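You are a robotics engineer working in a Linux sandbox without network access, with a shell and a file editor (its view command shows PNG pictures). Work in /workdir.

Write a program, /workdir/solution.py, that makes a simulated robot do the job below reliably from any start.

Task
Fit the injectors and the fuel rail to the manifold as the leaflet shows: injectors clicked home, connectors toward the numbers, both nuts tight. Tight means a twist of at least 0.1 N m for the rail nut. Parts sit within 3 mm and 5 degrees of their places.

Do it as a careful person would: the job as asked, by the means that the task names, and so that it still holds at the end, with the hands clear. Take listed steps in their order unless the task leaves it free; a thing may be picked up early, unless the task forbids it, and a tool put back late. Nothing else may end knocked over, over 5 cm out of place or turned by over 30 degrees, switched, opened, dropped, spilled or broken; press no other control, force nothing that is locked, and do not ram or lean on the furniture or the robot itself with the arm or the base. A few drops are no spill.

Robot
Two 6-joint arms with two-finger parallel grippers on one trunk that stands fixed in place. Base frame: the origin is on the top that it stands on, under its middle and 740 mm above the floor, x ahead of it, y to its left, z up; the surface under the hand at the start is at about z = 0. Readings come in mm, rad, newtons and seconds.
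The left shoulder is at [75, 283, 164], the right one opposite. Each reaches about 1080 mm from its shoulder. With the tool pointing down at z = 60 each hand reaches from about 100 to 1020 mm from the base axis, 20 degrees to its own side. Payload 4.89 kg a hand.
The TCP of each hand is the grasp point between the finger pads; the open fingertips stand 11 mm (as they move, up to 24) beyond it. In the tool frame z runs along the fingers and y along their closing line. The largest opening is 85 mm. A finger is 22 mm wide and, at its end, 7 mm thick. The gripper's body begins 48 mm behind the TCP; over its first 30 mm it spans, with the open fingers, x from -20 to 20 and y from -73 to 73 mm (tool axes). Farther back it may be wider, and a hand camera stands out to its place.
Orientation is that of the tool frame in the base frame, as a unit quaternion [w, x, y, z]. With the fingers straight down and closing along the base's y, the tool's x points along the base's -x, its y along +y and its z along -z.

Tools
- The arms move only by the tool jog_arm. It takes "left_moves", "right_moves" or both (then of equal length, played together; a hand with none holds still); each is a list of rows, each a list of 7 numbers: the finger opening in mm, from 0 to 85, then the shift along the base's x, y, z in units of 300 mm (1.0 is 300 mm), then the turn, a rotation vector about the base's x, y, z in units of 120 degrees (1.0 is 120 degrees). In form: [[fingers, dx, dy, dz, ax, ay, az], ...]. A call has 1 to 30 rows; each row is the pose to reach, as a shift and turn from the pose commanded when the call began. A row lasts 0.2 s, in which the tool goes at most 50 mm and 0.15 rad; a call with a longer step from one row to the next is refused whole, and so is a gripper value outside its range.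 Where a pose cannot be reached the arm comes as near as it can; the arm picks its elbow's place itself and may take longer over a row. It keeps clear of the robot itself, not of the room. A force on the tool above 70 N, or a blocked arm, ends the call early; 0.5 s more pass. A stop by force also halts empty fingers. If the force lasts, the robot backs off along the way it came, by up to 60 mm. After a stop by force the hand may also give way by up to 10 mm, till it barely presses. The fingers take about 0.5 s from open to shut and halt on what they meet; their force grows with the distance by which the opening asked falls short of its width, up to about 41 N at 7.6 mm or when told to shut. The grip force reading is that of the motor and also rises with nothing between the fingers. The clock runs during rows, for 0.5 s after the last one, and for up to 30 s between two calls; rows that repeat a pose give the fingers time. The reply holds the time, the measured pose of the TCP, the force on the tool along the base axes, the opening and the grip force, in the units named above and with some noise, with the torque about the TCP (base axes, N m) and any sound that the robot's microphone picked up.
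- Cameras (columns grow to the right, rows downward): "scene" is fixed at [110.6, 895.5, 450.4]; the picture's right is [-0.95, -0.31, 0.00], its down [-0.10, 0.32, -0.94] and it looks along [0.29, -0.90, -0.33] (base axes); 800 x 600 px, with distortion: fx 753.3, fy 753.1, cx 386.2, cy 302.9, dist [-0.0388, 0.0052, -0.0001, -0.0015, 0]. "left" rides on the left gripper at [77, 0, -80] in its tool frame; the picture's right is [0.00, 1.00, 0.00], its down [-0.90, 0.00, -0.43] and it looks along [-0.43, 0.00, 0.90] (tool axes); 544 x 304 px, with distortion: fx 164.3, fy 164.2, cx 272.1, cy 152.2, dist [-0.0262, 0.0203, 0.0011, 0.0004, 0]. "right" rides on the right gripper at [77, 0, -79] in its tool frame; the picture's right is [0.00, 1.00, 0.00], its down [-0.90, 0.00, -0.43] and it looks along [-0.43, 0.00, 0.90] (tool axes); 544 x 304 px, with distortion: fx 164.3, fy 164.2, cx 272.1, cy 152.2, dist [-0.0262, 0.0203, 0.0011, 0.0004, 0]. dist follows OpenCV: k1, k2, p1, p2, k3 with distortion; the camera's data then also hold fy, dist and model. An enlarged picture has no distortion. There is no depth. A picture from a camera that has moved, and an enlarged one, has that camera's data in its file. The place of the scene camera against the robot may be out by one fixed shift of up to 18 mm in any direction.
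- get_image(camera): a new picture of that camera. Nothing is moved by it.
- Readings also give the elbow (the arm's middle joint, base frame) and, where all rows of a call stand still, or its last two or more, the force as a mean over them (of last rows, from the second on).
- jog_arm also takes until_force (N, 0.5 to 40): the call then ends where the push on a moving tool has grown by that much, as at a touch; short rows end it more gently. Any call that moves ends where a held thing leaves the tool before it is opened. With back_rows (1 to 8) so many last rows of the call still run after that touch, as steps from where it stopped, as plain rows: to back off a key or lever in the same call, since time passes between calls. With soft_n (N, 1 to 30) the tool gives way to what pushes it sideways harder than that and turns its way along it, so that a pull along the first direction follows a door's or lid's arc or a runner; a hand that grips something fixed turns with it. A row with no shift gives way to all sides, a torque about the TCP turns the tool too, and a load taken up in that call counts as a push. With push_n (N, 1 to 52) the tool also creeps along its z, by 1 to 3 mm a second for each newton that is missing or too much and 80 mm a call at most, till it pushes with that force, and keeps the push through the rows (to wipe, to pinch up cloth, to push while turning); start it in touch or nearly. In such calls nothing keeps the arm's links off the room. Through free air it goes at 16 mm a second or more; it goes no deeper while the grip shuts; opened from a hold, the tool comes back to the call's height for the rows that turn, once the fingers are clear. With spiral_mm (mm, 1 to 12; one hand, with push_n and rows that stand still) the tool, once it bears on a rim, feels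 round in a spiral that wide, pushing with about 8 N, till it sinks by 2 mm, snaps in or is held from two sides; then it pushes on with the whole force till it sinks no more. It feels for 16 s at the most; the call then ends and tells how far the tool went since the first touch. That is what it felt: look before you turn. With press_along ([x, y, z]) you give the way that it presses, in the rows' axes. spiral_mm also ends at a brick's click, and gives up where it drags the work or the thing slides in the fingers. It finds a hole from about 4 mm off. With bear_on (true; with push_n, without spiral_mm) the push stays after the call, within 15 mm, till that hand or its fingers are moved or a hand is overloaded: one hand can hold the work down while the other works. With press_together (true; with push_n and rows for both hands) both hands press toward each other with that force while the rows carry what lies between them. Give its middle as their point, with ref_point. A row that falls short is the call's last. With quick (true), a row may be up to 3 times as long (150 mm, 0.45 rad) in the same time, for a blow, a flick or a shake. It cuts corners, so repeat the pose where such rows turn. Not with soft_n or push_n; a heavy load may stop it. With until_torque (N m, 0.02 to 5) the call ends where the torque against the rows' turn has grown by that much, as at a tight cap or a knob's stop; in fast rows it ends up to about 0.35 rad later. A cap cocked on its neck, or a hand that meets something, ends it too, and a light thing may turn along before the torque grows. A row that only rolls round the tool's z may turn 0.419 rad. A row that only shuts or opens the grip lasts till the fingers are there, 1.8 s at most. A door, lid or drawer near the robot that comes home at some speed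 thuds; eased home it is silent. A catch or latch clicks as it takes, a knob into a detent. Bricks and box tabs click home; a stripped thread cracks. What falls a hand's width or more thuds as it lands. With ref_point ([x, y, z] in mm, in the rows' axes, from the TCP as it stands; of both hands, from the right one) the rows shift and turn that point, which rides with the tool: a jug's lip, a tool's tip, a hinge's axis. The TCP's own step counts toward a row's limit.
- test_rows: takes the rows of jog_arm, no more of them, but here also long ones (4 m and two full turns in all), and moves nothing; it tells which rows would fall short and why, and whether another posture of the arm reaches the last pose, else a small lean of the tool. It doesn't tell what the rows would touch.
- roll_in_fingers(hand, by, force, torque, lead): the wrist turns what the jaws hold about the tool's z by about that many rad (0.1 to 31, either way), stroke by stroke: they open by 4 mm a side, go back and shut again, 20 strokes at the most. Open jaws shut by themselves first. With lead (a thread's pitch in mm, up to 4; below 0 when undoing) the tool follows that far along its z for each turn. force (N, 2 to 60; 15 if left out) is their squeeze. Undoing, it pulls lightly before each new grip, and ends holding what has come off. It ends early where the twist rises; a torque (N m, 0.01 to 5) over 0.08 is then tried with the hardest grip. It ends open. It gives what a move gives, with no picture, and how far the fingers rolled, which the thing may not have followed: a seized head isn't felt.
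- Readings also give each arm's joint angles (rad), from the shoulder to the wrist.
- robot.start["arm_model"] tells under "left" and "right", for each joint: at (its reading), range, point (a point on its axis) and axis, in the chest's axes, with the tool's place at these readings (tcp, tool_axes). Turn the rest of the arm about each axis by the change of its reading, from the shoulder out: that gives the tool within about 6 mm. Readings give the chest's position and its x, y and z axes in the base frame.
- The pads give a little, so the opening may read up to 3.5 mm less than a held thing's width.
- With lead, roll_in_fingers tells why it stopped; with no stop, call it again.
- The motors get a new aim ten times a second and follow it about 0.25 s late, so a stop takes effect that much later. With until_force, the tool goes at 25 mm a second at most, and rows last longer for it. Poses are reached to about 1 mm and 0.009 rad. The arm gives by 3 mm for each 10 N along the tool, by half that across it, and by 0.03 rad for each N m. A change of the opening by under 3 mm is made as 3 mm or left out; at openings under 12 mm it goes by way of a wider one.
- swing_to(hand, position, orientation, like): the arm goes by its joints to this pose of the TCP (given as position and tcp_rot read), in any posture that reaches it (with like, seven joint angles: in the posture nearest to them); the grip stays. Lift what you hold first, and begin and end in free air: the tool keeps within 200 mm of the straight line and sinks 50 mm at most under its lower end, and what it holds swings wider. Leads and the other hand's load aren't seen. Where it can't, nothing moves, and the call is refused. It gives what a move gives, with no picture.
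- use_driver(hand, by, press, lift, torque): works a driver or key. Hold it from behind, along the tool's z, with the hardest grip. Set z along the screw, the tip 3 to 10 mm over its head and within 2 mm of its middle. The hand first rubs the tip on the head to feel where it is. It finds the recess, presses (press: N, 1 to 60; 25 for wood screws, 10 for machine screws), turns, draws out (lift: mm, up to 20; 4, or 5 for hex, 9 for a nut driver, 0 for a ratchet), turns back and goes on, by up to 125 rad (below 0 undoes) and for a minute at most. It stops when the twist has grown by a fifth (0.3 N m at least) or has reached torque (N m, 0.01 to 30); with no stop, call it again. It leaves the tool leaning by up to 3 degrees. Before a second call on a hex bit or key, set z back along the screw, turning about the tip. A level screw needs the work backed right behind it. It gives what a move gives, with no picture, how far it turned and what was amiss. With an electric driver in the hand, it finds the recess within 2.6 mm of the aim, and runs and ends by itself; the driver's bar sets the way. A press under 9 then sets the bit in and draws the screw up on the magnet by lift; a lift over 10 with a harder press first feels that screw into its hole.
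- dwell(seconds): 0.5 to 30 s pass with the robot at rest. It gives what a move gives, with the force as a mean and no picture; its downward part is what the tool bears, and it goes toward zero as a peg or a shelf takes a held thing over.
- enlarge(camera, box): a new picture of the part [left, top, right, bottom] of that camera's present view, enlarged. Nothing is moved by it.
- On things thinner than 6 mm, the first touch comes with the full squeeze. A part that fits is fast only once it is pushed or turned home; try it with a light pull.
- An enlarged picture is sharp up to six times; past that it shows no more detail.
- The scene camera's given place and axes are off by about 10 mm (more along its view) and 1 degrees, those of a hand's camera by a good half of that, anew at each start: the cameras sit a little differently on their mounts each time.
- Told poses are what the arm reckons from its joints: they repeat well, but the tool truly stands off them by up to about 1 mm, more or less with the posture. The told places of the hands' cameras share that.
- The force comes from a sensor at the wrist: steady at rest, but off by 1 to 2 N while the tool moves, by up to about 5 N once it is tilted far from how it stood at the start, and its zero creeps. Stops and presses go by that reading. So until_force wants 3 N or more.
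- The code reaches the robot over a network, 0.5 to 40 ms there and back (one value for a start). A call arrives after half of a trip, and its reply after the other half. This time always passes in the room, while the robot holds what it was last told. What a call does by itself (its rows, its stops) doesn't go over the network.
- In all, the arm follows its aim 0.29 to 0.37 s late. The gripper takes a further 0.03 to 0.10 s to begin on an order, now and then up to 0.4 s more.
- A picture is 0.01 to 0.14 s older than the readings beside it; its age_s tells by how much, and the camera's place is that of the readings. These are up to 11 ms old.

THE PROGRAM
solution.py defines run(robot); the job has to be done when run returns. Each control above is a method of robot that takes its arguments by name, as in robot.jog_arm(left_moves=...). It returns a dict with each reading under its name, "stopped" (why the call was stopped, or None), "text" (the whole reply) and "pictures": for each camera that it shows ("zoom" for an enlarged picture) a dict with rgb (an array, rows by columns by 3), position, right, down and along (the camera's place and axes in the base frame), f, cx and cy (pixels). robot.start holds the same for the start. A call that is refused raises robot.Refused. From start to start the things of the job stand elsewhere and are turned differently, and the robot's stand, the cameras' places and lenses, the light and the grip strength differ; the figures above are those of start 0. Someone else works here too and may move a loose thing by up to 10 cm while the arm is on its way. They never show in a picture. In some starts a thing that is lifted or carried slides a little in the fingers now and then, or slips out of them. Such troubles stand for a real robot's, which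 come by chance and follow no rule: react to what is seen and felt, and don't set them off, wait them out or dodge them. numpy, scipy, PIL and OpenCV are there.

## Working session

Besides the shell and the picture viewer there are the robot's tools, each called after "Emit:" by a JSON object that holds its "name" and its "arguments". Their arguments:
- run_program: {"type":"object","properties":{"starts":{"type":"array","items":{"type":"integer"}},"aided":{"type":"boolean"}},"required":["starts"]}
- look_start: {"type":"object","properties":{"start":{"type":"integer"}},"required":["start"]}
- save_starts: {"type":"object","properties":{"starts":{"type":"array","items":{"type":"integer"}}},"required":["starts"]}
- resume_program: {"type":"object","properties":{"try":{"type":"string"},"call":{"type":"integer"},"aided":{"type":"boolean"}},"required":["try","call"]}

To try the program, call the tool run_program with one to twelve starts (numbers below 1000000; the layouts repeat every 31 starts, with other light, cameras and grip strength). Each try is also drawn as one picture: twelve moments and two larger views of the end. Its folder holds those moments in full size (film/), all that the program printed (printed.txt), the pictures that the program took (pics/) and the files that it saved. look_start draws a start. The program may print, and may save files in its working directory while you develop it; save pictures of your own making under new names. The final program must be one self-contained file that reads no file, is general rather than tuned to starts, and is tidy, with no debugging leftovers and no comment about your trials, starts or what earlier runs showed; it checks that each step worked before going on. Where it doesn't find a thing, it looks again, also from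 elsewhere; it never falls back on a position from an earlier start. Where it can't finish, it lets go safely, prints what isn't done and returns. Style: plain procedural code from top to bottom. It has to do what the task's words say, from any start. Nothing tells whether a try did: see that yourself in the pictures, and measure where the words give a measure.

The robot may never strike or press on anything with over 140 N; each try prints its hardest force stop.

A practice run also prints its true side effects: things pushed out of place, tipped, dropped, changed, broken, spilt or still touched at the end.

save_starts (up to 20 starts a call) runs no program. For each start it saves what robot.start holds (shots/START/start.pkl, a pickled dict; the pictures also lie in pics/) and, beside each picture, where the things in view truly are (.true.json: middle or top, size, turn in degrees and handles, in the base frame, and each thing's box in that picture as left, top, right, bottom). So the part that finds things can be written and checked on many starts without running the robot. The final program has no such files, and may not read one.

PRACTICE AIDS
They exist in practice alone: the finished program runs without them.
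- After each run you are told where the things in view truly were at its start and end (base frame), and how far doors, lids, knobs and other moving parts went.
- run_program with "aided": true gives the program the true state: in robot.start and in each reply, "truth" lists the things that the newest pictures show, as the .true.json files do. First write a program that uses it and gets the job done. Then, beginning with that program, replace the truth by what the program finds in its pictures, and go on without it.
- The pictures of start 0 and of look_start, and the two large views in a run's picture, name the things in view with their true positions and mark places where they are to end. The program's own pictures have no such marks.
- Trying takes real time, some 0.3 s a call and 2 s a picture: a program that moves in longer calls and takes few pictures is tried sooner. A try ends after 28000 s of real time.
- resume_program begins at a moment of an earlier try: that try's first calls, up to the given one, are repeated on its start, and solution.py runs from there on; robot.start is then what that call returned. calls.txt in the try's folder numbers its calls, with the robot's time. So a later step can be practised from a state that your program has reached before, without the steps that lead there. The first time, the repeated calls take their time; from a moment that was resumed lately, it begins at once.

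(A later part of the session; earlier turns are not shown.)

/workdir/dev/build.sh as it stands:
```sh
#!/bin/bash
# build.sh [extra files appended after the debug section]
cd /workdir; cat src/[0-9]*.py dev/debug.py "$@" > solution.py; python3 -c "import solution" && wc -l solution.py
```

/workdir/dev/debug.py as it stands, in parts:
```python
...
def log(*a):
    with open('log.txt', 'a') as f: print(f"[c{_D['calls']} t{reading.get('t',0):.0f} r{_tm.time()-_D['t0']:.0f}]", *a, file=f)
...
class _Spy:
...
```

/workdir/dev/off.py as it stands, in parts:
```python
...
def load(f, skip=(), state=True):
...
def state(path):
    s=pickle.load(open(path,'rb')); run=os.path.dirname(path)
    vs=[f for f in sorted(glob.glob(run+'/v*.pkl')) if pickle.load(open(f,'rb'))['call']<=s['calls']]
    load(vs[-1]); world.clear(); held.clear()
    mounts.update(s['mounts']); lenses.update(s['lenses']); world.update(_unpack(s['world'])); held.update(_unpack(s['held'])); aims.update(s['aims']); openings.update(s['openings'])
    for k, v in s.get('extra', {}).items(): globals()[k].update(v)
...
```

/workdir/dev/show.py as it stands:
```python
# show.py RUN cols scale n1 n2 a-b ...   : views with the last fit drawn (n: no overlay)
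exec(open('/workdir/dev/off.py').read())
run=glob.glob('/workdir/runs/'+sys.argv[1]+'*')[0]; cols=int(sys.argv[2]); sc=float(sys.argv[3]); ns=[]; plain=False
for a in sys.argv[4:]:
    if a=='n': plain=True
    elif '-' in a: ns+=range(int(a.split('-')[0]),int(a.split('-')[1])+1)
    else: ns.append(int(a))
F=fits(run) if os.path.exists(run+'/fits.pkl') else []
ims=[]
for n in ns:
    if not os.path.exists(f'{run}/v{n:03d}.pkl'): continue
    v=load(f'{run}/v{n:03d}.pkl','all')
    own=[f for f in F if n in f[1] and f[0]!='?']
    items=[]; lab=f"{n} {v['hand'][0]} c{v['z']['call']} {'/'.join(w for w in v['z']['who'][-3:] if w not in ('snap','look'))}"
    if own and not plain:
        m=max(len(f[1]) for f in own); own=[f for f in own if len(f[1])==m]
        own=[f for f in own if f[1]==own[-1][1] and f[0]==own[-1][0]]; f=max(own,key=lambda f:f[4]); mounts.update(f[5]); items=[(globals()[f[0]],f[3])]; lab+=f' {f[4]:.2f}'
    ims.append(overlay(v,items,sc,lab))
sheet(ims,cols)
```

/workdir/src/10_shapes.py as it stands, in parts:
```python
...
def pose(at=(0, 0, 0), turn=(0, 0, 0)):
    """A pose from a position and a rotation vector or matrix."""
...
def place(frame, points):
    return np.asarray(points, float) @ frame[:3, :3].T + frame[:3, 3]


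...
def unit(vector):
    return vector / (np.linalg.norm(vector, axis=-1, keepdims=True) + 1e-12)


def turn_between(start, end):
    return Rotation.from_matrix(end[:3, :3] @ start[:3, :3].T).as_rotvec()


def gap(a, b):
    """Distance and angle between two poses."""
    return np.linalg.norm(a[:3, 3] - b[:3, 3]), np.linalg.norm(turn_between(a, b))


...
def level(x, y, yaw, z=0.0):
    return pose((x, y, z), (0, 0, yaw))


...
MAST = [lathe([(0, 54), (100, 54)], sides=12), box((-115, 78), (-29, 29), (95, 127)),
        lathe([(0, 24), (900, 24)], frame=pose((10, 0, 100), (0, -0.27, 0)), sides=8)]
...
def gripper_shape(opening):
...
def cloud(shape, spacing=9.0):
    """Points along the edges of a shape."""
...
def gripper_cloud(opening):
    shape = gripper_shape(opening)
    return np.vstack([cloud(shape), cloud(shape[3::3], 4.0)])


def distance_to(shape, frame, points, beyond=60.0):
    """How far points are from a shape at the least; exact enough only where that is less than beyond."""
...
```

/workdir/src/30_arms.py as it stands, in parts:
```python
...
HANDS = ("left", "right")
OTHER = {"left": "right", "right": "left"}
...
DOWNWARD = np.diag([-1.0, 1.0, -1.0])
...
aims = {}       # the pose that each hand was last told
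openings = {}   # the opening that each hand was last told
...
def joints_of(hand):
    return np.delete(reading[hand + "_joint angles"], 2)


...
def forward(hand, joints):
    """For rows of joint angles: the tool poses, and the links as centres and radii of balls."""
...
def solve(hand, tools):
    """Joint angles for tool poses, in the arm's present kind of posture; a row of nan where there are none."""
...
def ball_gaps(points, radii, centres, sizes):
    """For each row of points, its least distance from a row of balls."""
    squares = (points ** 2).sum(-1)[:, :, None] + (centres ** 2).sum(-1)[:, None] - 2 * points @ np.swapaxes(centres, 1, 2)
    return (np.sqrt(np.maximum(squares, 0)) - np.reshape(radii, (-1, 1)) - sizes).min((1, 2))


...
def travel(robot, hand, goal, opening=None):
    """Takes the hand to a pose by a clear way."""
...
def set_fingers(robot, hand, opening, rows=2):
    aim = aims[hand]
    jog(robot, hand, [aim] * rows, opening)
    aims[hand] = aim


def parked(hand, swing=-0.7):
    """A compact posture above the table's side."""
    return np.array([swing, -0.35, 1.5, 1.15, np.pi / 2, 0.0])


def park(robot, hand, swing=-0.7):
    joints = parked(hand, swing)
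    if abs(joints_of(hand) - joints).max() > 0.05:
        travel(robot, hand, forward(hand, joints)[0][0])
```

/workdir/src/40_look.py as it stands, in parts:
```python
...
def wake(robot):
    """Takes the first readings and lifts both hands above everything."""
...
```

```bash
cd /workdir && grep -v "until_force\|push_n" runs/019_start2/log.txt | cut -c1-200 | head -120
```

```text
[c50 t92 r81] survey 
   mast [0. 0. 0. 0. 0. 0.]  
   manifold [286.31 131.04   0.     0.     0.    -0.26]  
   leaflet [506.77 144.92   0.     0.     0.     2.54]  
   loose rail [ 299.84 -216.21    0.      0.      0.    120.47] T-me [-0.3 -0.5  0. ] yaw 31.0 tilt 0/0 
   rack [285.05 420.96   0.     0.     0.    89.85]  
   loose injector 0 [412.04 402.63  13.12  83.31 -40.41 -53.29] T-me [ 0.5 -0.6 -3.1] yaw -56.0 tilt 90/88 
   loose injector 1 [178.66 202.4   12.97  66.02 -78.59 -86.82] T-me [-0.6  0.2 -3.1] yaw -109.0 tilt 90/89 
   loose injector 2 [ 443.73  135.37   12.79   19.18 -124.24 -125.43] T-me [ 0.1 -2.1 -2.9] yaw -170.0 tilt 90/90 
   loose injector 3 [422.57 521.82  12.98  83.23 -43.   -52.5 ] T-me [ 0.1  0.3 -3.2] yaw -60.0 tilt 90/89 
   loose nut 4 [389.35 -49.61   0.     0.     0.     0.  ] T-me [-2.4 -1.4  0. ] yaw 148.0 tilt 0/0 
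   loose nut 5 [204.08  68.7    0.     0.     0.     0.  ] T-me [ 0.9 -1.7  0. ] yaw 38.0 tilt 0/0
[c55 t112 r96] confirm [179.19 203.83  10.84  64.01 -82.18 -86.44] 0.68 0.64 [-0.12  0.28 -0.02  2.74  0.53 10.33]
[c57 t118 r100] confirm [179.18 203.48  10.21  62.01 -81.89 -86.11] 0.7 0.6 [ 0.39 -0.61 -0.1  -1.03 -0.16  1.47]
[c57 t118 r100] grip left -0.7 0.3 [ -1.08  16.61 -16.92  72.2  -67.68  71.87] 32
[c67 t134 r115] measured [-0.33 -0.51 -0.74  0.09  0.35 -0.9 ] 0.86 T-me [-0.1 -0.6 -0. ] yaw 26.0 tilt 29/29
[c67 t134 r115] room [6.08]
[c70 t140 r121] both [-0.7, -0.3, 0.7] [-1.2, -3.3, -3.6] 19.7 18.7
[c74 t147 r132]    jog_arm right {} |  | ['right hand out of reach, approached as far as the arm can: row 18 (row 18: the arm would meet the other arm; short by 7.0 mm and 0.07 rad)'] [285.7, 240.0, 1
[c74 t151 r132]    off right [ 0.45 -5.11 -4.59 -0.86 -0.33 -4.01] F [0.1, 0.1, -0.9]
[c75 t151 r133]    jog_arm right {} |  | ['right hand out of reach, approached as far as the arm can: row 1 (row 1: the arm would meet the other arm; short by 7.0 mm and 0.07 rad)'] [285.7, 240.0, 145
[c75 t152 r133]    off right [ 0.45 -5.11 -5.09 -0.86 -0.33 -4.01] F [0.0, 0.2, -1.1]
[c75 t152 r133] TROUBLE injector 1 the right hand stopped short: None
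[c76 t154 r135]    off left [ 0.4   0.23 32.9   0.   -0.    0.  ] F [-0.2, -0.3, -0.6]
[c76 t154 r135] TROUBLE injector 1 no clear way for the left arm
[c77 t155 r137]    off left [ 0.  0. 60.  0.  0.  0.] F [-0.1, -0.4, -0.6]
[c77 t155 r137] TROUBLE injector 1 no clear way for the left arm
[c78 t157 r138]    off left [ 0.  0. 60.  0.  0.  0.] F [-0.2, -0.3, -0.7]
[c80 t164 r147]    off right [-0.26  0.7  -5.69 -0.07 -0.33  0.  ] F [0.2, 0.3, -0.9]
[c106 t226 r205] confirm [ 444.3   134.75   10.43   15.65 -123.84 -125.5 ] 0.82 0.85 [-0.02 -0.5   0.06  2.18 -0.11  2.27]
[c108 t229 r208] confirm [ 444.38  134.85   10.3    15.37 -124.08 -124.81] 0.72 0.6 [-0.08 -0.13  0.09  0.39  0.14  0.39]
[c108 t229 r208] grip left -0.7 0.9 [ -1.36  16.59 -17.02  65.77  71.4  -65.83] 32
[c118 t246 r224] measured [ 0.43 -0.2  -0.07  0.38  0.02  0.19] 0.65 T-me [-0.2  0.  -0.6] yaw 172.0 tilt 63/63
[c118 t246 r224] room [5.55]
[c121 t251 r230] both [-2.5, -0.6, 1.1] [3.1, 0.1, 0.6] 19.7 18.7
[c125 t259 r243]    jog_arm right {} |  | ['right hand out of reach, approached as far as the arm can: row 20 (row 20: the arm would meet the other arm; short by 8.0 mm and 0.0 rad)'] [286.4, 245.8, 1
[c125 t264 r243]    off right [ -0.6    1.04 -19.03  -0.41  -0.01   0.15] F [-0.1, 0.3, -0.8]
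[c126 t264 r244]    jog_arm right {} |  | ['right hand out of reach, approached as far as the arm can: row 1 (row 1: the arm would meet the other arm; short by 19.0 mm and 0.0 rad)'] [286.6, 245.6, 16
[c126 t265 r244]    off right [ -0.8    0.85 -19.23  -0.18  -0.01   0.15] F [-0.1, 0.2, -0.6]
[c126 t265 r244] TROUBLE injector 1 the right hand stopped short: None
[c127 t266 r245]    off left [-0.5   1.18 50.7  -0.   -0.   -0.  ] F [-0.2, -0.2, -0.8]
[c129 t269 r249]    jog_arm right {} |  | ['right hand out of reach, approached as far as the arm can: row 2 (row 2: the arm would meet the other arm; short by 20.0 mm and 0.0 rad)'] [286.3, 245.8, 16
[c129 t270 r249]    off right [ -0.5    1.05 -20.33   0.16  -0.12   0.15] F [0.0, 0.0, -1.3]
[c129 t270 r249] TROUBLE injector 1 the right hand stopped short: None
[c130 t270 r250]    off left [-0.17 -0.27 58.1   0.    0.    0.  ] F [0.1, -0.4, -0.9]
[c132 t273 r254]    jog_arm right {} |  | ['right hand out of reach, approached as far as the arm can: row 2 (row 2: the arm would meet the other arm; short by 20.0 mm and 0.0 rad)'] [286.0, 245.9, 16
[c132 t274 r254]    off right [ -0.2    1.14 -19.93   0.16  -0.12  -0.43] F [0.2, 0.7, -1.1]
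[c133 t274 r255]    jog_arm right {} |  | ['right hand out of reach, approached as far as the arm can: row 1 (row 1: the arm would meet the other arm; short by 20.0 mm and 0.0 rad)'] [285.9, 245.7, 16
[c133 t275 r255]    off right [ -0.1    0.94 -19.93   0.16  -0.01  -0.43] F [0.1, 0.7, -1.2]
[c133 t275 r255] TROUBLE injector 1 the right hand stopped short: None
[c134 t276 r256]    off left [-0.73 -0.43 49.3   0.    0.    0.  ] F [-0.3, 0.5, -0.8]
[c136 t283 r264]    off right [ -0.93   1.66 -18.03  -0.3   -0.12   0.23] F [-0.9, -3.5, 43.2]
[c137 t284 r265]    off right [-0.56  1.34 -1.63 -0.64 -0.12  0.23] F [0.0, -1.1, 46.1]
[c138 t285 r266]    off right [  0.23   0.88 -47.63  -0.29  -0.24   0.11] F [0.4, 0.9, 2.4]
[c139 t286 r267]    off right [-0.   -1.8  -0.21  0.69  0.46  0.  ] F [1.0, 1.3, -0.3]
[c140 t287 r268]    off right [-0.   -1.8   0.21  0.46  0.46  0.  ] F [-0.1, 1.4, -1.0]
[c143 t297 r279] TROUBLE injector 1 the loose injector 10 isn't where it was
[c144 t302 r281]    off right [-1.33 -0.84  0.16  0.31  0.34 -0.24] F [0.1, 0.9, -1.2]
[c167 t350 r325] TROUBLE injector 1 the loose injector 13 isn't where it was
[c168 t350 r332]    jog_arm right {} |  | ['heard: thud'] [215.4, -721.8, 481.8] F [0.4, -0.4, -1.2] M [0.05, 0.09, -0.02] op 60.5 0.0
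[c176 t371 r342] confirm [-3.43 65.74 10.51 53.3  86.24 81.18] 0.63 0.65 [-0.04 -0.19 -0.    3.52  0.43  7.47]
[c178 t373 r345] confirm [-3.24 65.54 10.17 50.6  86.37 79.65] 0.65 0.68 [-0.22 -0.36  0.1  -0.65 -0.04 -2.67]
[c178 t373 r345] grip left -0.7 15.2 [  0.91  20.02  37.36  82.25  78.78 -63.28] 19
[c185 t393 r365]    off left [ 1.7  -0.3  -6.    0.22  0.1  -0.03] F [0.5, -1.3, -0.3]
[c192 t407 r378] confirm [148.16 -57.83  10.15  35.98 100.57  97.81] 0.85 0.88 [ 1.23  0.74  0.21  2.43 -2.75  5.41]
[c194 t412 r382] confirm [147.96 -57.95   9.81  36.16 100.76  97.86] 0.77 0.64 [ 0.08 -0.33 -0.22  0.15  0.08  0.18]
[c194 t412 r382] grip right -0.7 1.6 [ -1.66  17.95 -12.23  75.62  82.92 -58.21] 32
[c203 t424 r396] measured [-0.04  0.45 -0.51  1.24 -0.32  0.18] 0.7 T-me [ 0.2 -0.3 -0.2] yaw -120.0 tilt 64/64
[c203 t424 r396] room [-0.42]
[c206 t430 r401] both [3.4, -3.6, -2.0] [-1.1, -1.0, -0.9] 19.7 18.7
[c213 t446 r419] measured [-1.3  -0.61 -0.71 -0.94  0.06  0.92] 0.7 T-me [-0.8 -0.9  0.1] yaw -90.0 tilt 1/1
[c215 t449 r422]    off left [ -0.18  -0.3  -16.75  -0.24   0.11   0.25] F [-0.1, -0.7, -0.6]
[c215 t449 r422] touch [-0.1  -0.07 10.75 -0.24 -0.1  -0.25]
[c216 t451 r424]    off left [ 0.39 -0.19 10.   -0.23  0.    0.  ] F [-3.3, 0.5, 12.5]
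[c216 t451 r424] eased {'soft_n': 2} [ 0.3   0.14  0.75 -0.47 -0.1  -0.25]
[c218 t451 r426] measured [-0.03 -0.17  0.47 -0.08 -1.26  0.1 ] 0.62 T-me [-1.6 -1.1 -0.4] yaw -91.0 tilt 1/1
[c218 t451 r428] measured anew [-0.04 -0.18  0.47 -0.11 -1.24  0.13] 0.62 T-me [-1.6 -1.1 -0.4] yaw -91.0 tilt 1/1
[c219 t455 r432]    off left [ 0.11  0.3  -4.9   0.23 -0.23  0.  ] F [-2.4, -1.7, 17.5]
[c220 t457 r435]    off left [ 0.1  -0.1  -7.3   0.11 -0.   -0.  ] F [-2.7, -1.4, 27.8]
[c221 t459 r437]    off left [ 0.39 -0.39 -9.3  -0.23 -0.34  0.  ] F [-2.8, -1.1, 37.8]
[c221 t459 r437] pressed True [ 0.62  0.21 -0.07 -0.46 -0.77 -0.11]
[c222 t461 r438]    off left [  0.1   -0.   -13.4   -0.11   0.     0.  ] F [0.1, -0.5, 0.0]
[c223 t462 r439]    off left [ 2.81  0.23  0.27  0.12  0.34 -0.  ] F [0.1, -0.5, -0.8]
[c226 t463 r441] seated True [ 0.41  0.07 -0.38 -0.25  0.16 -0.72] 0.88 T-me [-1.4 -1.1  0.4] yaw -91.0 tilt 0/0
[c231 t474 r450] confirm [412.9  401.92   9.84  85.06 -40.13 -48.71] 0.78 0.72 [-0.02 -0.71  0.13  3.4   0.43  4.81]
[c233 t478 r454] confirm [413.01 402.06   9.84  84.81 -40.25 -48.52] 0.79 0.72 [-0.06 -0.01 -0.16 -0.14  0.    0.29]
[c233 t478 r454] grip left -0.7 0.1 [ -1.69  16.56 -17.04  73.44 -66.34  73.61] 32
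[c243 t496 r471] measured [-0.59 -0.06  0.1  -0.04 -0.35  1.05] 0.85 T-me [ 0.7 -1.  -0.4] yaw 28.0 tilt 28/28
[c243 t496 r471] room [6.2]
[c246 t502 r477] both [-1.7, -0.9, -0.4] [0.1, -3.0, -3.0] 19.7 18.7
[c253 t516 r494] measured [-0.49 -0.45  0.14 -1.06  0.51  0.78] 0.73 T-me [-0.  -0.9 -0.1] yaw -90.0 tilt 0/1
[c255 t520 r498]    off right [ 0.3   0.15 -7.34 -0.17  0.06 -0.13] F [-1.0, -0.9, 0.7]
[c255 t520 r498] touch [ 0.24 -0.34  1.34 -0.17 -0.06  0.13]
[c257 t520 r499] measured [-0.05 -0.16  0.58 -0.59  0.27 -0.02] 0.77 T-me [-0.6 -0.5  0.1] yaw -91.0 tilt 1/1
[c259 t524 r503]    off right [ 0.28 -0.69 -6.19 -0.11  0.   -0.  ] F [-2.8, -2.3, 28.0]
[c259 t524 r503] pressed True [ 0.5   0.16  0.52 -0.88  0.44  0.11]
[c260 t526 r504]    off right [  0.     0.   -10.4   -0.11   0.    -0.  ] F [-0.4, -0.5, -0.3]
[c261 t527 r505]    off right [ 0.86 -1.79  2.32  0.58  0.57  0.  ] F [-1.0, 0.3, -0.4]
[c264 t528 r507] seated True [ 0.52  0.68 -0.43  0.05  0.08 -0.97] 0.85 T-me [-0.3 -0.5  0.4] yaw -91.0 tilt 0/0
[c269 t539 r516] confirm [422.86 522.73   9.63  82.6  -43.84 -50.94] 0.7 0.72 [ 0.24 -1.05  0.06  2.51  0.28  2.47]
[c271 t541 r519] confirm [423.   522.76  10.13  82.73 -43.8  -50.67] 0.72 0.76 [ 0.    0.5  -0.14  0.12  0.22  0.1 ]
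[c271 t541 r519] grip left -0.7 0.1 [ -1.33  16.59 -16.87  72.99 -67.36  72.43] 32
[c281 t560 r537] measured [-0.34  0.03  0.01  0.59  0.26  0.25] 0.7 T-me [-0.1 -1.2 -0.1] yaw 30.0 tilt 29/29
[c281 t560 r537] room [5.96]
[c284 t565 r542] both [-3.0, 0.2, 0.6] [1.2, -4.7, -3.4] 19.7 18.7
[c291 t580 r558] measured [-0.53 -0.97 -0.41 -1.22 -0.03  0.52] 0.74 T-me [-0.6 -1.   0.7] yaw -90.0 tilt 1/1
[c293 t584 r562]    off right [ 0.17  0.03 -7.09 -0.11 -0.23  0.09] F [0.0, 0.5, 0.6]
[c293 t584 r562] touch [ 0.07 -0.19  1.09 -0.11  0.23 -0.09]
[c295 t584 r564] measured [ 0.29  0.53 -0.43  0.56 -0.81 -1.18] 0.7 T-me [-0.2 -0.8  0.3] yaw -91.0 tilt 0/1
[c297 t588 r568]    off right [ 0.3  -0.39 -6.4   0.    0.    0.11] F [-2.7, 0.2, 27.4]
[c297 t588 r568] pressed True [ 0.66  0.65 -0.55  0.21 -0.59 -1.26]
[c298 t589 r570]    off right [ -0.    0.  -10.4   0.    0.    0. ] F [-0.4, 0.4, -0.1]
[c299 t591 r571]    off right [ 1.08 -1.81  1.01  0.57 -0.12 -0.  ] F [0.0, 0.7, -0.9]
[c302 t592 r572] seated True [ 0.08  0.53 -0.69 -0.17 -0.03 -0.98] 0.84 T-me [-0.4 -0.6  0.7] yaw -91.0 tilt 0/0
[c324 t643 r616]    off left [-1.73 -0.22  0.46 -0.89  1.46 -1.88] F [3.1, -1.4, -0.1]
[c325 t643 r616] confirm [168.82 139.29  16.09 -17.65 -66.93  38.38] 0.34 0.09 [ 2.45 -1.55  1.41 -0.43  2.29  0.29]
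[c325 t643 r616] TROUBLE injector 4 the part has moved
[c328 t646 r621]    jog_arm left {} |  | ["left hand out of reach, approached as far as the arm can: row 6 (row 6: the arm would meet the robot's body; short by 2.0 mm and 0.052 rad)"] [182.0, 177.2, 
[c328 t648 r621]    off left [-2.22  0.7   0.71 -0.93  1.43 -2.1 ] F [3.6, -1.5, -0.4]
[c329 t649 r621]    off left [-2.32  0.7   0.74 -1.04  1.54 -2.1 ] F [3.3, -1.6, -0.2]
```

```bash
cd /workdir && ls runs/019_start1/state* runs/019_start2/state* | tr '\n' ' '; grep -n "^\[c1\(3[4-9]\|4[0-1]\) " runs/019_start2/log.txt | cut -c1-330; sed -n 130,142p runs/019_start2/calls.txt; grep -h "would meet" runs/019_start*/log.txt | sed 's/.*would meet//' | cut -c1-75 | sort | uniq -c | sort -rn | head -30
```

```text
runs/019_start1/state0052.pkl runs/019_start1/state0105.pkl runs/019_start1/state0142.pkl runs/019_start1/state0158.pkl runs/019_start1/state0173.pkl runs/019_start1/state0183.pkl runs/019_start1/state0214.pkl runs/019_start1/state0224.pkl runs/019_start1/state0234.pkl runs/019_start1/state0244.pkl runs/019_start1/state0273.pkl runs/019_start1/state0283.pkl runs/019_start1/state0293.pkl runs/019_start1/state0294.pkl runs/019_start2/state0050.pkl runs/019_start2/state0075.pkl runs/019_start2/state0076.pkl runs/019_start2/state0077.pkl runs/019_start2/state0126.pkl runs/019_start2/state0129.pkl runs/019_start2/state0133.pkl runs/019_start2/state0143.pkl runs/019_start2/state0167.pkl runs/019_start2/state0226.pkl runs/019_start2/state0264.pkl runs/019_start2/state0302.pkl runs/019_start2/state0325.pkl runs/019_start2/state0330.pkl runs/019_start2/state0336.pkl runs/019_start2/state0361.pkl runs/019_start2/state0367.pkl runs/019_start2/state0373.pkl runs/019_start2/state0379.pkl runs/019_start2/state0402.pkl runs/019_start2/state0430.pkl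 runs/019_start2/state0432.pkl runs/019_start2/state0433.pkl 63:[c134 t275 r256]    jog_arm left {'until_force': 25} |  | ['left hand out of reach, approached as far as the arm can: row 2 (row 2: the arm would meet the other arm; short by 5.0 mm and 0.0 rad)'] [385.3, 518.8, 503.4] F [-0.3, 0.5, -0.8] M [-0.07, -0.05, 0.0] op 29.9 0.0
64:[c134 t276 r256]    off left [-0.73 -0.43 49.3   0.    0.    0.  ] F [-0.3, 0.5, -0.8]
65:[c135 t276 r258]    jog_arm right {'until_force': 25} |  | [] [285.9, 245.6, 206.2] F [0.5, 0.6, -1.9] M [-0.08, 0.1, -0.02] op 19.7 43.1
66:[c136 t283 r264]    off right [ -0.93   1.66 -18.03  -0.3   -0.12   0.23] F [-0.9, -3.5, 43.2]
67:[c137 t284 r265]    off right [-0.56  1.34 -1.63 -0.64 -0.12  0.23] F [0.0, -1.1, 46.1]
68:[c138 t284 r266]    jog_arm right {'until_force': 5} | stopped in row 2 (right hand): the force on the tool changed by as much as  | [] [189.6, 140.6, 103.6] F [0.4, 0.9, 2.4] M [-0.05, 0.03, -0.03] op 18.7 42.3
69:[c138 t285 r266]    off right [  0.23   0.88 -47.63  -0.29  -0.24   0.11] F [0.4, 0.9, 2.4]
70:[c139 t286 r267]    off right [-0.   -1.8  -0.21  0.69  0.46  0.  ] F [1.0, 1.3, -0.3]
71:[c140 t287 r268]    off right [-0.   -1.8   0.21  0.46  0.46  0.  ] F [-0.1, 1.4, -1.0]
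130 270.5 s jog_arm
131 273.0 s jog_arm
132 274.1 s jog_arm
133 274.9 s jog_arm
134 276.1 s jog_arm
135 278.5 s jog_arm
136 283.2 s jog_arm
137 284.1 s jog_arm
138 285.1 s jog_arm
139 286.4 s jog_arm
140 287.4 s jog_arm
141 293.8 s jog_arm
142 297.4 s jog_arm
      2  the other arm; short by 8.0 mm and 0.0 rad)'] [384.8, 517.8, 508.5] F [-0.
      1  the robot's body; short by 7.0 mm and 0.0 rad)"] [299.6, 419.3, 37.9] F [0
      1  the robot's body; short by 7.0 mm and 0.0 rad)"] [299.5, 419.3, 37.7] F [0
      1  the robot's body; short by 4.0 mm and 0.0 rad)"] [299.4, 419.0, 39.3] F [0
      1  the robot's body; short by 4.0 mm and 0.0 rad)"] [299.1, 419.3, 39.8] F [0
      1  the robot's body; short by 3.0 mm and 0.052 rad)"] [182.4, 176.8, 126.1] F
      1  the robot's body; short by 2.0 mm and 0.052 rad)"] [182.0, 177.2, 125.9] F
      1  the robot's body; short by 2.0 mm and 0.052 rad)"] [181.8, 176.2, 125.4] F
      1  the robot's body; short by 2.0 mm and 0.052 rad)"] [181.6, 176.2, 125.4] F
      1  the robot's body; short by 16.0 mm and 0.0 rad)"] [288.1, 202.5, 66.6] F [
      1  the robot's body; short by 16.0 mm and 0.0 rad)"] [287.9, 202.8, 66.6] F [
      1  the robot's body; short by 16.0 mm and 0.0 rad)"] [287.9, 202.7, 66.7] F [
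      1  the robot's body; short by 15.0 mm and 0.0 rad)"] [288.5, 202.6, 66.1] F [
      1  the robot's body; short by 15.0 mm and 0.0 rad)"] [288.4, 202.7, 66.2] F [
      1  the robot's body; short by 15.0 mm and 0.0 rad)"] [288.2, 202.5, 66.6] F [
      1  the robot's body; short by 15.0 mm and 0.0 rad)"] [288.1, 201.8, 66.2] F [
      1  the robot's body; short by 15.0 mm and 0.0 rad)"] [288.1, 201.8, 66.1] F [
      1  the robot's body; short by 14.0 mm and 0.0 rad)"] [299.1, 419.3, 39.8] F [
      1  the robot's body; short by 14.0 mm and 0.0 rad)"] [289.0, 202.3, 65.0] F [
      1  the robot's body; short by 14.0 mm and 0.0 rad)"] [288.9, 202.3, 65.0] F [
      1  the robot's body; short by 13.0 mm and 0.0 rad)"] [299.4, 419.0, 39.3] F [
      1  the robot's body; short by 12.0 mm and 0.0 rad)"] [299.5, 419.2, 38.0] F [
      1  the robot's body; short by 12.0 mm and 0.0 rad)"] [299.5, 419.2, 37.7] F [
      1  the other arm; short by 8.0 mm and 0.0 rad)'] [286.4, 245.8, 160.0] F [-0.
      1  the other arm; short by 7.0 mm and 0.07 rad)'] [285.7, 240.0, 145.5] F [0.
      1  the other arm; short by 7.0 mm and 0.07 rad)'] [285.7, 240.0, 145.0] F [0.
      1  the other arm; short by 6.0 mm and 0.0 rad)'] [384.6, 518.8, 492.8] F [0.1
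      1  the other arm; short by 6.0 mm and 0.0 rad)'] [384.3, 519.1, 491.1] F [-0.
      1  the other arm; short by 5.0 mm and 0.0 rad)'] [385.3, 518.8, 503.4] F [-0.
      1  the other arm; short by 20.0 mm and 0.0 rad)'] [286.3, 245.8, 161.3] F [0.
```

View /workdir/runs/019_start2/film.png

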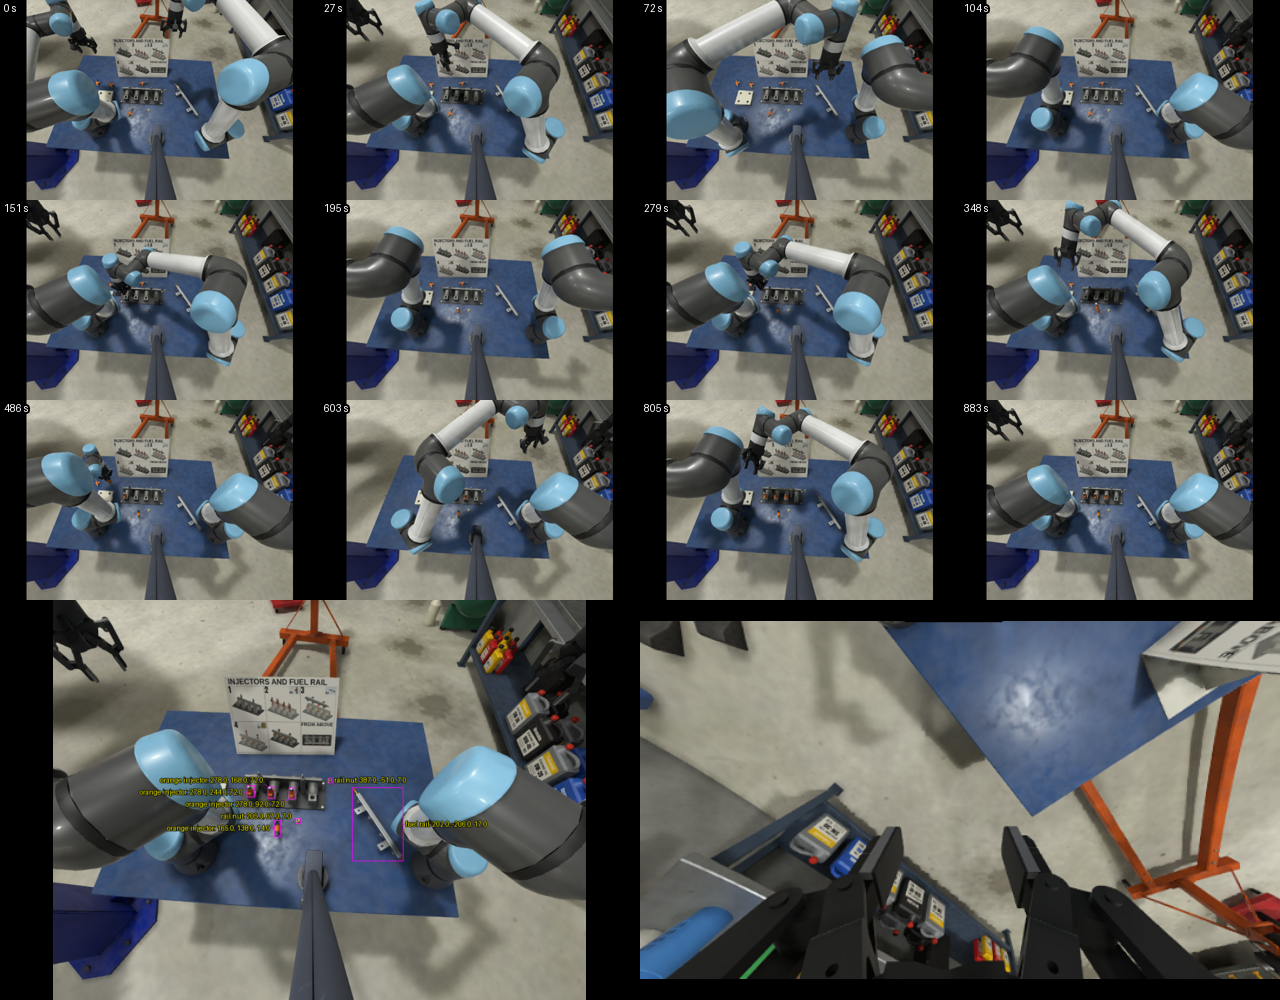

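```bash
cd /workdir && python3 - <<'EOF'
import pickle,glob
for f in sorted(glob.glob('runs/019_start2/v*.pkl')):
    z=pickle.load(open(f,'rb'))
    if z['call']>=302 and 'inspect' in z['who']: print(f[-7:-4],z['call'],end='; ')
print([t for t in z['truth'] if 'inj' in t['name'] and t['centre'][2]<30])
EOF
grep "confirm" runs/019_start2/log.txt | tail -5
```

```text
099 323; 100 325; 101 327; 102 330; 103 332; 104 336; 113 361; 115 367; 117 373; 119 379; 129 402; 139 426; 140 430; 141 432; [{'name': 'orange injector', 'centre': [165.0, 138.0, 14.0], 'size': [20.0, 34.0, 76.0], 'yaw': -82.0, 'tilt': 66, 'foot_top_z': [-18.0, 45.0]}]
[c271 t541 r519] confirm [423.   522.76  10.13  82.73 -43.8  -50.67] 0.72 0.76 [ 0.    0.5  -0.14  0.12  0.22  0.1 ]
[c325 t643 r616] confirm [168.82 139.29  16.09 -17.65 -66.93  38.38] 0.34 0.09 [ 2.45 -1.55  1.41 -0.43  2.29  0.29]
[c330 t649 r622] confirm [169.2  138.73  15.21 -15.21 -72.02  33.2 ] 0.38 0.19 [ 2.03 -1.6   1.   -3.01 -1.09 -6.15]
[c336 t659 r630] confirm [169.07 139.49  11.79 -19.77 -69.14  40.29] 0.31 0.23 [ 0.05  0.96 -0.19 -1.9   0.98  1.27]
[c430 t875 r821] confirm [169.39 139.6   12.93 -18.42 -68.59  38.44] 0.3 0.21 [ 0.67  0.34  0.16 -1.14  1.35 -1.31]
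```

```bash
cd /workdir && python3 dev/show.py 019_start2 3 1 99 100 102 113 139 140 n
```

```text
(no output)
```

View /workdir/pics/a.png

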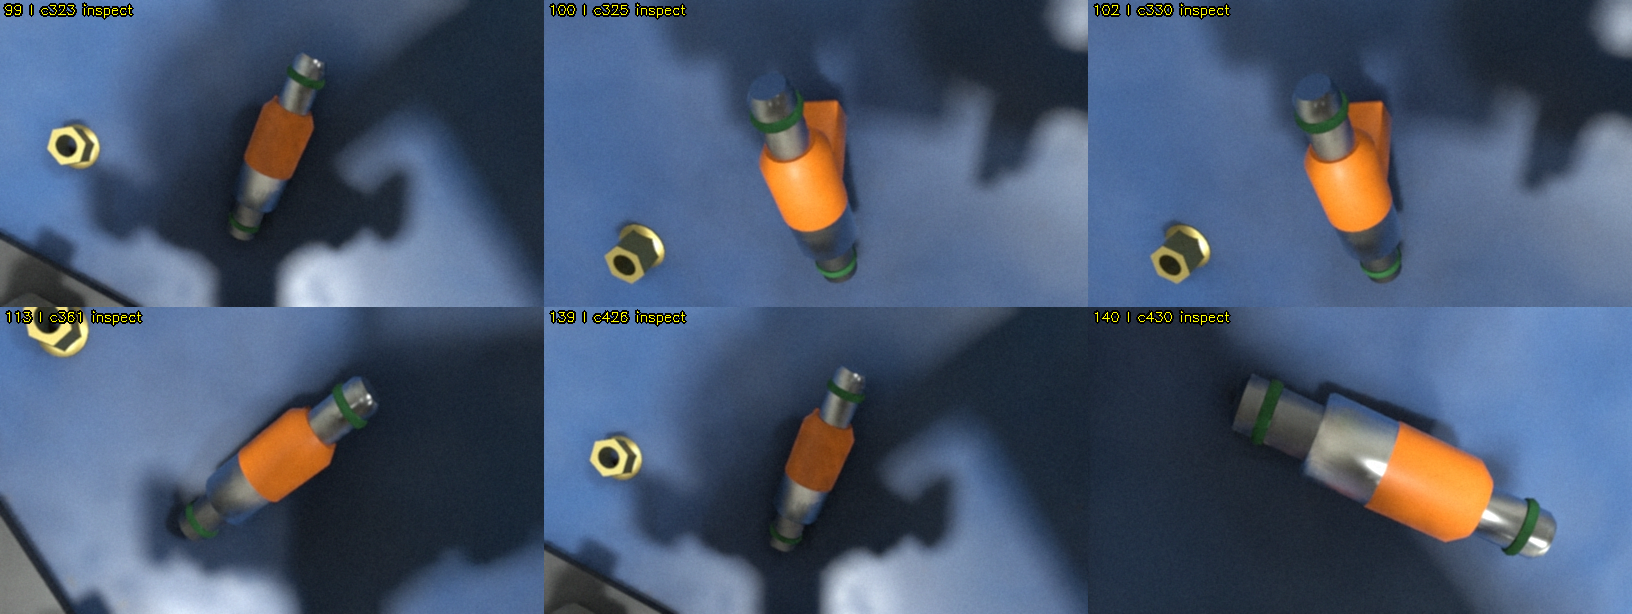

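```bash
cd /workdir && cat > dev/t9.py <<'EOF'
exec(open('/workdir/dev/off.py').read())
names=['foot']+['col']*5+['hub']*5+['upper']*13+['elbow']*5+['fore']*13+['w1']*6+['w2']*5+['w3']*3
def parts(hand,q,op):
    T,c,r=forward(hand,q); P={}
    for n in dict.fromkeys(names): k=[i for i,m in enumerate(names) if m==n]; P[n]=(c[0][k],r[k])
    g=gripper_shape(op)
    for n,sh in (('palm',g[:1]),('neck',g[1:2]),('cam',g[2:3]),('fing',g[3:])):
        p=place(T[0],cloud(sh,5)); P[n]=(p,np.zeros(len(p)))
    return P
def gaps(A,B,skip=lambda a,b:False):
    out=[]
    for a,(p,r) in A.items():
        for b,(q,s) in B.items():
            if not skip(a,b): out.append((round(float((np.linalg.norm(p[:,None]-q,axis=2)-r[:,None]-s).min()),1),a,b))
    return sorted(out)[:3]
if __name__=='__main__':
  for path,hand in (('019_start1/state0173','left'),('019_start1/state0183','left'),('019_start2/state0075','right'),('019_start2/state0126','right'),('019_start2/state0330','left')):
    state('runs/'+path+'.pkl')
    q={h:solve(h,aims[h])[0] for h in HANDS}; o=OTHER[hand]
    A=parts(hand,q[hand],int(openings[hand]) or 19); B=parts(o,q[o],int(openings[o]))
    print(path,q[hand],q[o]); print('  other',gaps(A,B))
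    print('  self',gaps({k:A[k] for k in ('w1','w2','w3','palm','neck','cam','fing')},{k:A[k] for k in ('foot','col','hub','upper','elbow','fore')},lambda a,b:a in('w1','w2') and b=='fore'))
    print('  mast',{k:round(float((distance_to(MAST,np.eye(4),p,200)-r).min())) for k,(p,r) in A.items()})
EOF
python3 dev/t9.py
```

```text
019_start1/state0173 [ 0.04 -0.44  2.78  2.5   1.26  0.47] [-0.7  -0.35  1.5   1.15  1.57 -0.  ]
  other [(383.6, 'elbow', 'elbow'), (401.7, 'elbow', 'upper'), (405.6, 'upper', 'elbow')]
  self [(22.4, 'w2', 'upper'), (30.7, 'w2', 'hub'), (36.3, 'w1', 'col')]
  mast {'foot': 289, 'col': 304, 'hub': 146, 'upper': 175, 'elbow': 154, 'fore': 312, 'w1': 184, 'w2': 181, 'w3': 166, 'palm': 185, 'neck': 175, 'cam': 146, 'fing': 185}
019_start1/state0183 [-0.59 -0.47  2.78  2.31  1.57 -1.  ] [-0.7  -0.35  1.5   1.15  1.57 -0.  ]
  other [(270.4, 'elbow', 'elbow'), (291.7, 'elbow', 'upper'), (296.6, 'upper', 'elbow')]
  self [(22.9, 'w2', 'upper'), (32.9, 'w2', 'hub'), (35.0, 'w1', 'col')]
  mast {'foot': 289, 'col': 304, 'hub': 173, 'upper': 141, 'elbow': 122, 'fore': 210, 'w1': 265, 'w2': 253, 'w3': 322, 'palm': 319, 'neck': 326, 'cam': 366, 'fing': 295}
019_start2/state0075 [1.05 0.53 1.41 1.96 1.57 0.98] [-0.7  -0.35  1.5   1.15  1.57  0.  ]
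  other [(22.6, 'cam', 'hub'), (22.8, 'cam', 'upper'), (44.6, 'fing', 'hub')]
  self [(76.3, 'w3', 'fore'), (90.4, 'neck', 'fore'), (135.6, 'fing', 'fore')]
  mast {'foot': 289, 'col': 304, 'hub': 225, 'upper': 134, 'elbow': 111, 'fore': 163, 'w1': 164, 'w2': 163, 'w3': 164, 'palm': 189, 'neck': 182, 'cam': 188, 'fing': 189}
019_start2/state0126 [1.05 0.54 1.36 1.9  1.57 1.06] [-0.7  -0.35  1.5   1.15  1.57 -0.  ]
  other [(16.8, 'cam', 'upper'), (28.2, 'cam', 'hub'), (50.7, 'fing', 'hub')]
  self [(76.3, 'w3', 'fore'), (90.5, 'neck', 'fore'), (135.8, 'fing', 'fore')]
  mast {'foot': 289, 'col': 304, 'hub': 225, 'upper': 133, 'elbow': 109, 'fore': 165, 'w1': 167, 'w2': 165, 'w3': 166, 'palm': 188, 'neck': 188, 'cam': 201, 'fing': 188}
019_start2/state0330 [ 0.49 -0.9   2.76  2.23  1.48  0.52] [-0.7  -0.35  1.5   1.15  1.57 -0.  ]
  other [(359.2, 'fing', 'hub'), (367.8, 'fing', 'upper'), (385.3, 'palm', 'hub')]
  self [(28.6, 'w2', 'upper'), (37.0, 'w1', 'col'), (39.4, 'w2', 'hub')]
  mast {'foot': 289, 'col': 304, 'hub': 165, 'upper': 191, 'elbow': 322, 'fore': 297, 'w1': 184, 'w2': 167, 'w3': 154, 'palm': 119, 'neck': 136, 'cam': 137, 'fing': 93}
```

```bash
cd /workdir && cat > dev/x5.py <<'EOF'
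_names=['foot']+['col']*5+['hub']*5+['upper']*13+['elbow']*5+['fore']*13+['w1']*6+['w2']*5+['w3']*3
def _gaps(hand,Q,qo):
    T,c,r=forward(hand,Q); g=gripper_cloud(60)[::3]
    tips=g@np.swapaxes(T[:,:3,:3],1,2)+T[:,None,:3,3]
    To,co,_=forward(OTHER[hand],qo); go=place(To[0],g)
    pts=np.concatenate([c[:,6:],tips],1); sz=np.append(r[6:],np.zeros(len(g)))
    other=ball_gaps(pts,sz,np.concatenate([co,go[None]],1),np.append(r,np.zeros(len(g))))
    own=np.minimum.reduce([ball_gaps(tips,np.zeros(len(g)),c[:,:44],r[:44]),ball_gaps(c[:,36:],r[36:],c[:,:20],r[:20]),ball_gaps(c[:,20:],r[20:],c[:,:6],r[:6])])
    mast=(distance_to(MAST,np.eye(4),pts,200)-sz).min(1); table=(pts[...,2]-sz).min(1)
    return np.stack([own,other,mast,table],1)
def run(robot):
    raw=robot; robot=_Spy(robot); wake(robot); rng=np.random.default_rng(1); out=[]
    park(robot,'left'); park(robot,'right')
    for hand,qo in (('left',parked('right',-0.7)),('right',parked('left',-1.5)),('right',parked('left',0.1)),('left',np.array([0.8,0.1,1.5,1.6,1.57,0.])),('right',np.array([0.5,-0.2,1.9,1.0,0.9,1.0]))):
        park(robot,hand,-0.3)
        try: travel(robot,OTHER[hand],forward(OTHER[hand],qo)[0][0],60)
        except Trouble as e: log('skip',e); continue
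        set_fingers(robot,hand,60)
        q0=joints_of(hand); qo=joints_of(OTHER[hand]); n=0; t0=_tm.time()
        while n<300 and _tm.time()-t0<330:
            want=[0,0,1,1,2][n%5]
            for _ in range(400):
                tools=np.array([pose((rng.uniform(-50,600),rng.uniform(-650,650),rng.uniform(15,330)),(pose(turn=unit(np.append(rng.normal(size=2),0))*rng.uniform(0,1.2)*rng.uniform())@level(0,0,rng.uniform(0,6.3)))[:3,:3]@DOWNWARD) for _ in range(12)])
                Q=solve(hand,tools); Q=Q[~np.isnan(Q).any(1)]
                if not len(Q): continue
                G=_gaps(hand,Q,qo); ok=(G[:,want]<15)&(G[:,want]>-40)&(G[:,3]>-10)
                if ok.any(): q=Q[ok][0]; break
            else: n+=1; continue
            s=np.linspace(0,1,80); W=q0+(q-q0)*s[:,None]; G=_gaps(hand,W,qo)[:,:3].min(1)
            a=np.argmax(G<55); b=np.argmax(G<-3) if (G<-3).any() else 79
            if a<2: continue
            ss=np.r_[np.linspace(0,s[a-1],11)[1:],np.linspace(s[a-1],s[b],21)[1:]]; W=q0+(q-q0)*ss[:,None]
            T=forward(hand,W)[0]
            if max(gap(aims[hand],t)[1] for t in T)>2.9: continue
            rows=[[60.,*map(float,(t[:3,3]-aims[hand][:3,3])/300),*map(float,turn_between(aims[hand],t)/np.radians(120))] for t in T]
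            try: r=raw.test_rows(**{hand+'_moves':rows})
            except raw.Refused as e: log('refused',e); n+=1; continue
            if n<3: log(list(r),r['text'][:700])
            out.append((hand,W,qo,r['text'])); n+=1
        log(hand,n,len(out)); _pk.dump(out,open('oracle.pkl','wb'))
EOF
dev/build.sh dev/x5.py
```

```text
1702 solution.py
```

Emit:
{"name": "run_program", "arguments": {"starts": [0], "aided": true}}

```text
start 0: the program ran to its end; ended at 289 s after 1516 calls; force stops 0; side effects: none; picture: runs/020_start0/film.png
truly, at the start (base frame, mm): fuel rail middle [186.0, -211.0, 17.0], turned 163.0 degrees; orange injector middle [451.0, 99.0, 13.0], turned 21.0 degrees; orange injector middle [437.0, 299.0, 9.0], turned -36.0 degrees; orange injector middle [153.0, 325.0, 9.0], turned -148.0 degrees; orange injector middle [298.0, 72.0, 15.0], turned -169.0 degrees; rail nut middle [553.0, -346.0, 7.0], turned 148.0 degrees; rail nut middle [461.0, -59.0, 7.0], turned -126.0 degrees; fuel rail leaflet middle [612.0, 178.0, 133.0], turned -92.0 degrees
truly, at the end (base frame, mm): fuel rail middle [186.0, -211.0, 17.0], turned 163.0 degrees; orange injector middle [451.0, 99.0, 13.0], turned 21.0 degrees; orange injector middle [437.0, 299.0, 9.0], turned -36.0 degrees; orange injector middle [153.0, 325.0, 9.0], turned -148.0 degrees; orange injector middle [298.0, 72.0, 15.0], turned -169.0 degrees; rail nut middle [553.0, -346.0, 7.0], turned 148.0 degrees; rail nut middle [461.0, -59.0, 7.0], turned -126.0 degrees
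```

```bash
cd /workdir && cut -c1-900 runs/020_start0/log.txt | awk 'NR<8 || !/\[.text|stopped/' | head -24
```

```text
[c5 t9 r6] ['stopped', 'text', 'left hand would fall short', 'truth', 'pictures'] left hand would fall short: row 28, 29, 30 (row 28: the arm would meet the robot's body; short by 5.0 mm and 0.017 rad; no clear posture reaches the last pose from here; it does with the tool turned by [0.122, 0.209, -0.105] rad about the base axes)
[c5 t9 r7] ['stopped', 'text', 'left hand would fall short', 'truth', 'pictures'] left hand would fall short: row 25, 26, 27, 28, 29, 30 (row 25: the arm would meet the robot's body; short by 5.0 mm and 0.035 rad; no clear posture reaches the last pose from here; it does with the tool turned by [0.175, -0.175, -0.07] rad about the base axes)
[c5 t9 r7] ['stopped', 'text', 'left hand would fall short', 'truth', 'pictures'] left hand would fall short: row 21, 22, 23, 24, 25, 26, 27, 28, 29, 30 (row 21: the arm would meet the other arm; short by 7.0 mm and 0.017 rad; no clear posture reaches the last pose from here; it does with the tool turned by [-0.035, 0.262, -0.035] rad about the base axes)
[c5 t9 r128] left 300 300
[c8 t70 r132] ['stopped', 'text', 'right hand would fall short', 'truth', 'pictures'] right hand would fall short: row 28, 29, 30 (row 28: the arm would meet the robot's body; short by 9.0 mm and 0.035 rad; no clear posture reaches the last pose from here)
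[c8 t70 r132] ['stopped', 'text', 'right hand would fall short', 'truth', 'pictures'] right hand would fall short: row 21, 22, 23, 24, 25, 26, 27, 28, 29, 30 (row 21: the arm would meet the robot's body; short by 4.0 mm and 0.017 rad; no clear posture reaches the last pose from here; it does with the tool turned by [0.035, -0.262, 0.0] rad about the base axes)
[c8 t70 r133] ['stopped', 'text', 'right hand would fall short', 'truth', 'pictures'] right hand would fall short: row 23, 24, 25, 26, 27, 28, 29, 30 (row 23: the arm would meet the other arm; short by 4.0 mm and 0.0 rad; no clear posture reaches the last pose from here; it does with the tool turned by [0.035, -0.262, 0.0] rad about the base axes)
[c8 t70 r248] right 300 600
[c10 t129 r356] right 300 900
[c13 t186 r459] left 300 1200
[c16 t240 r564] right 300 1500
```

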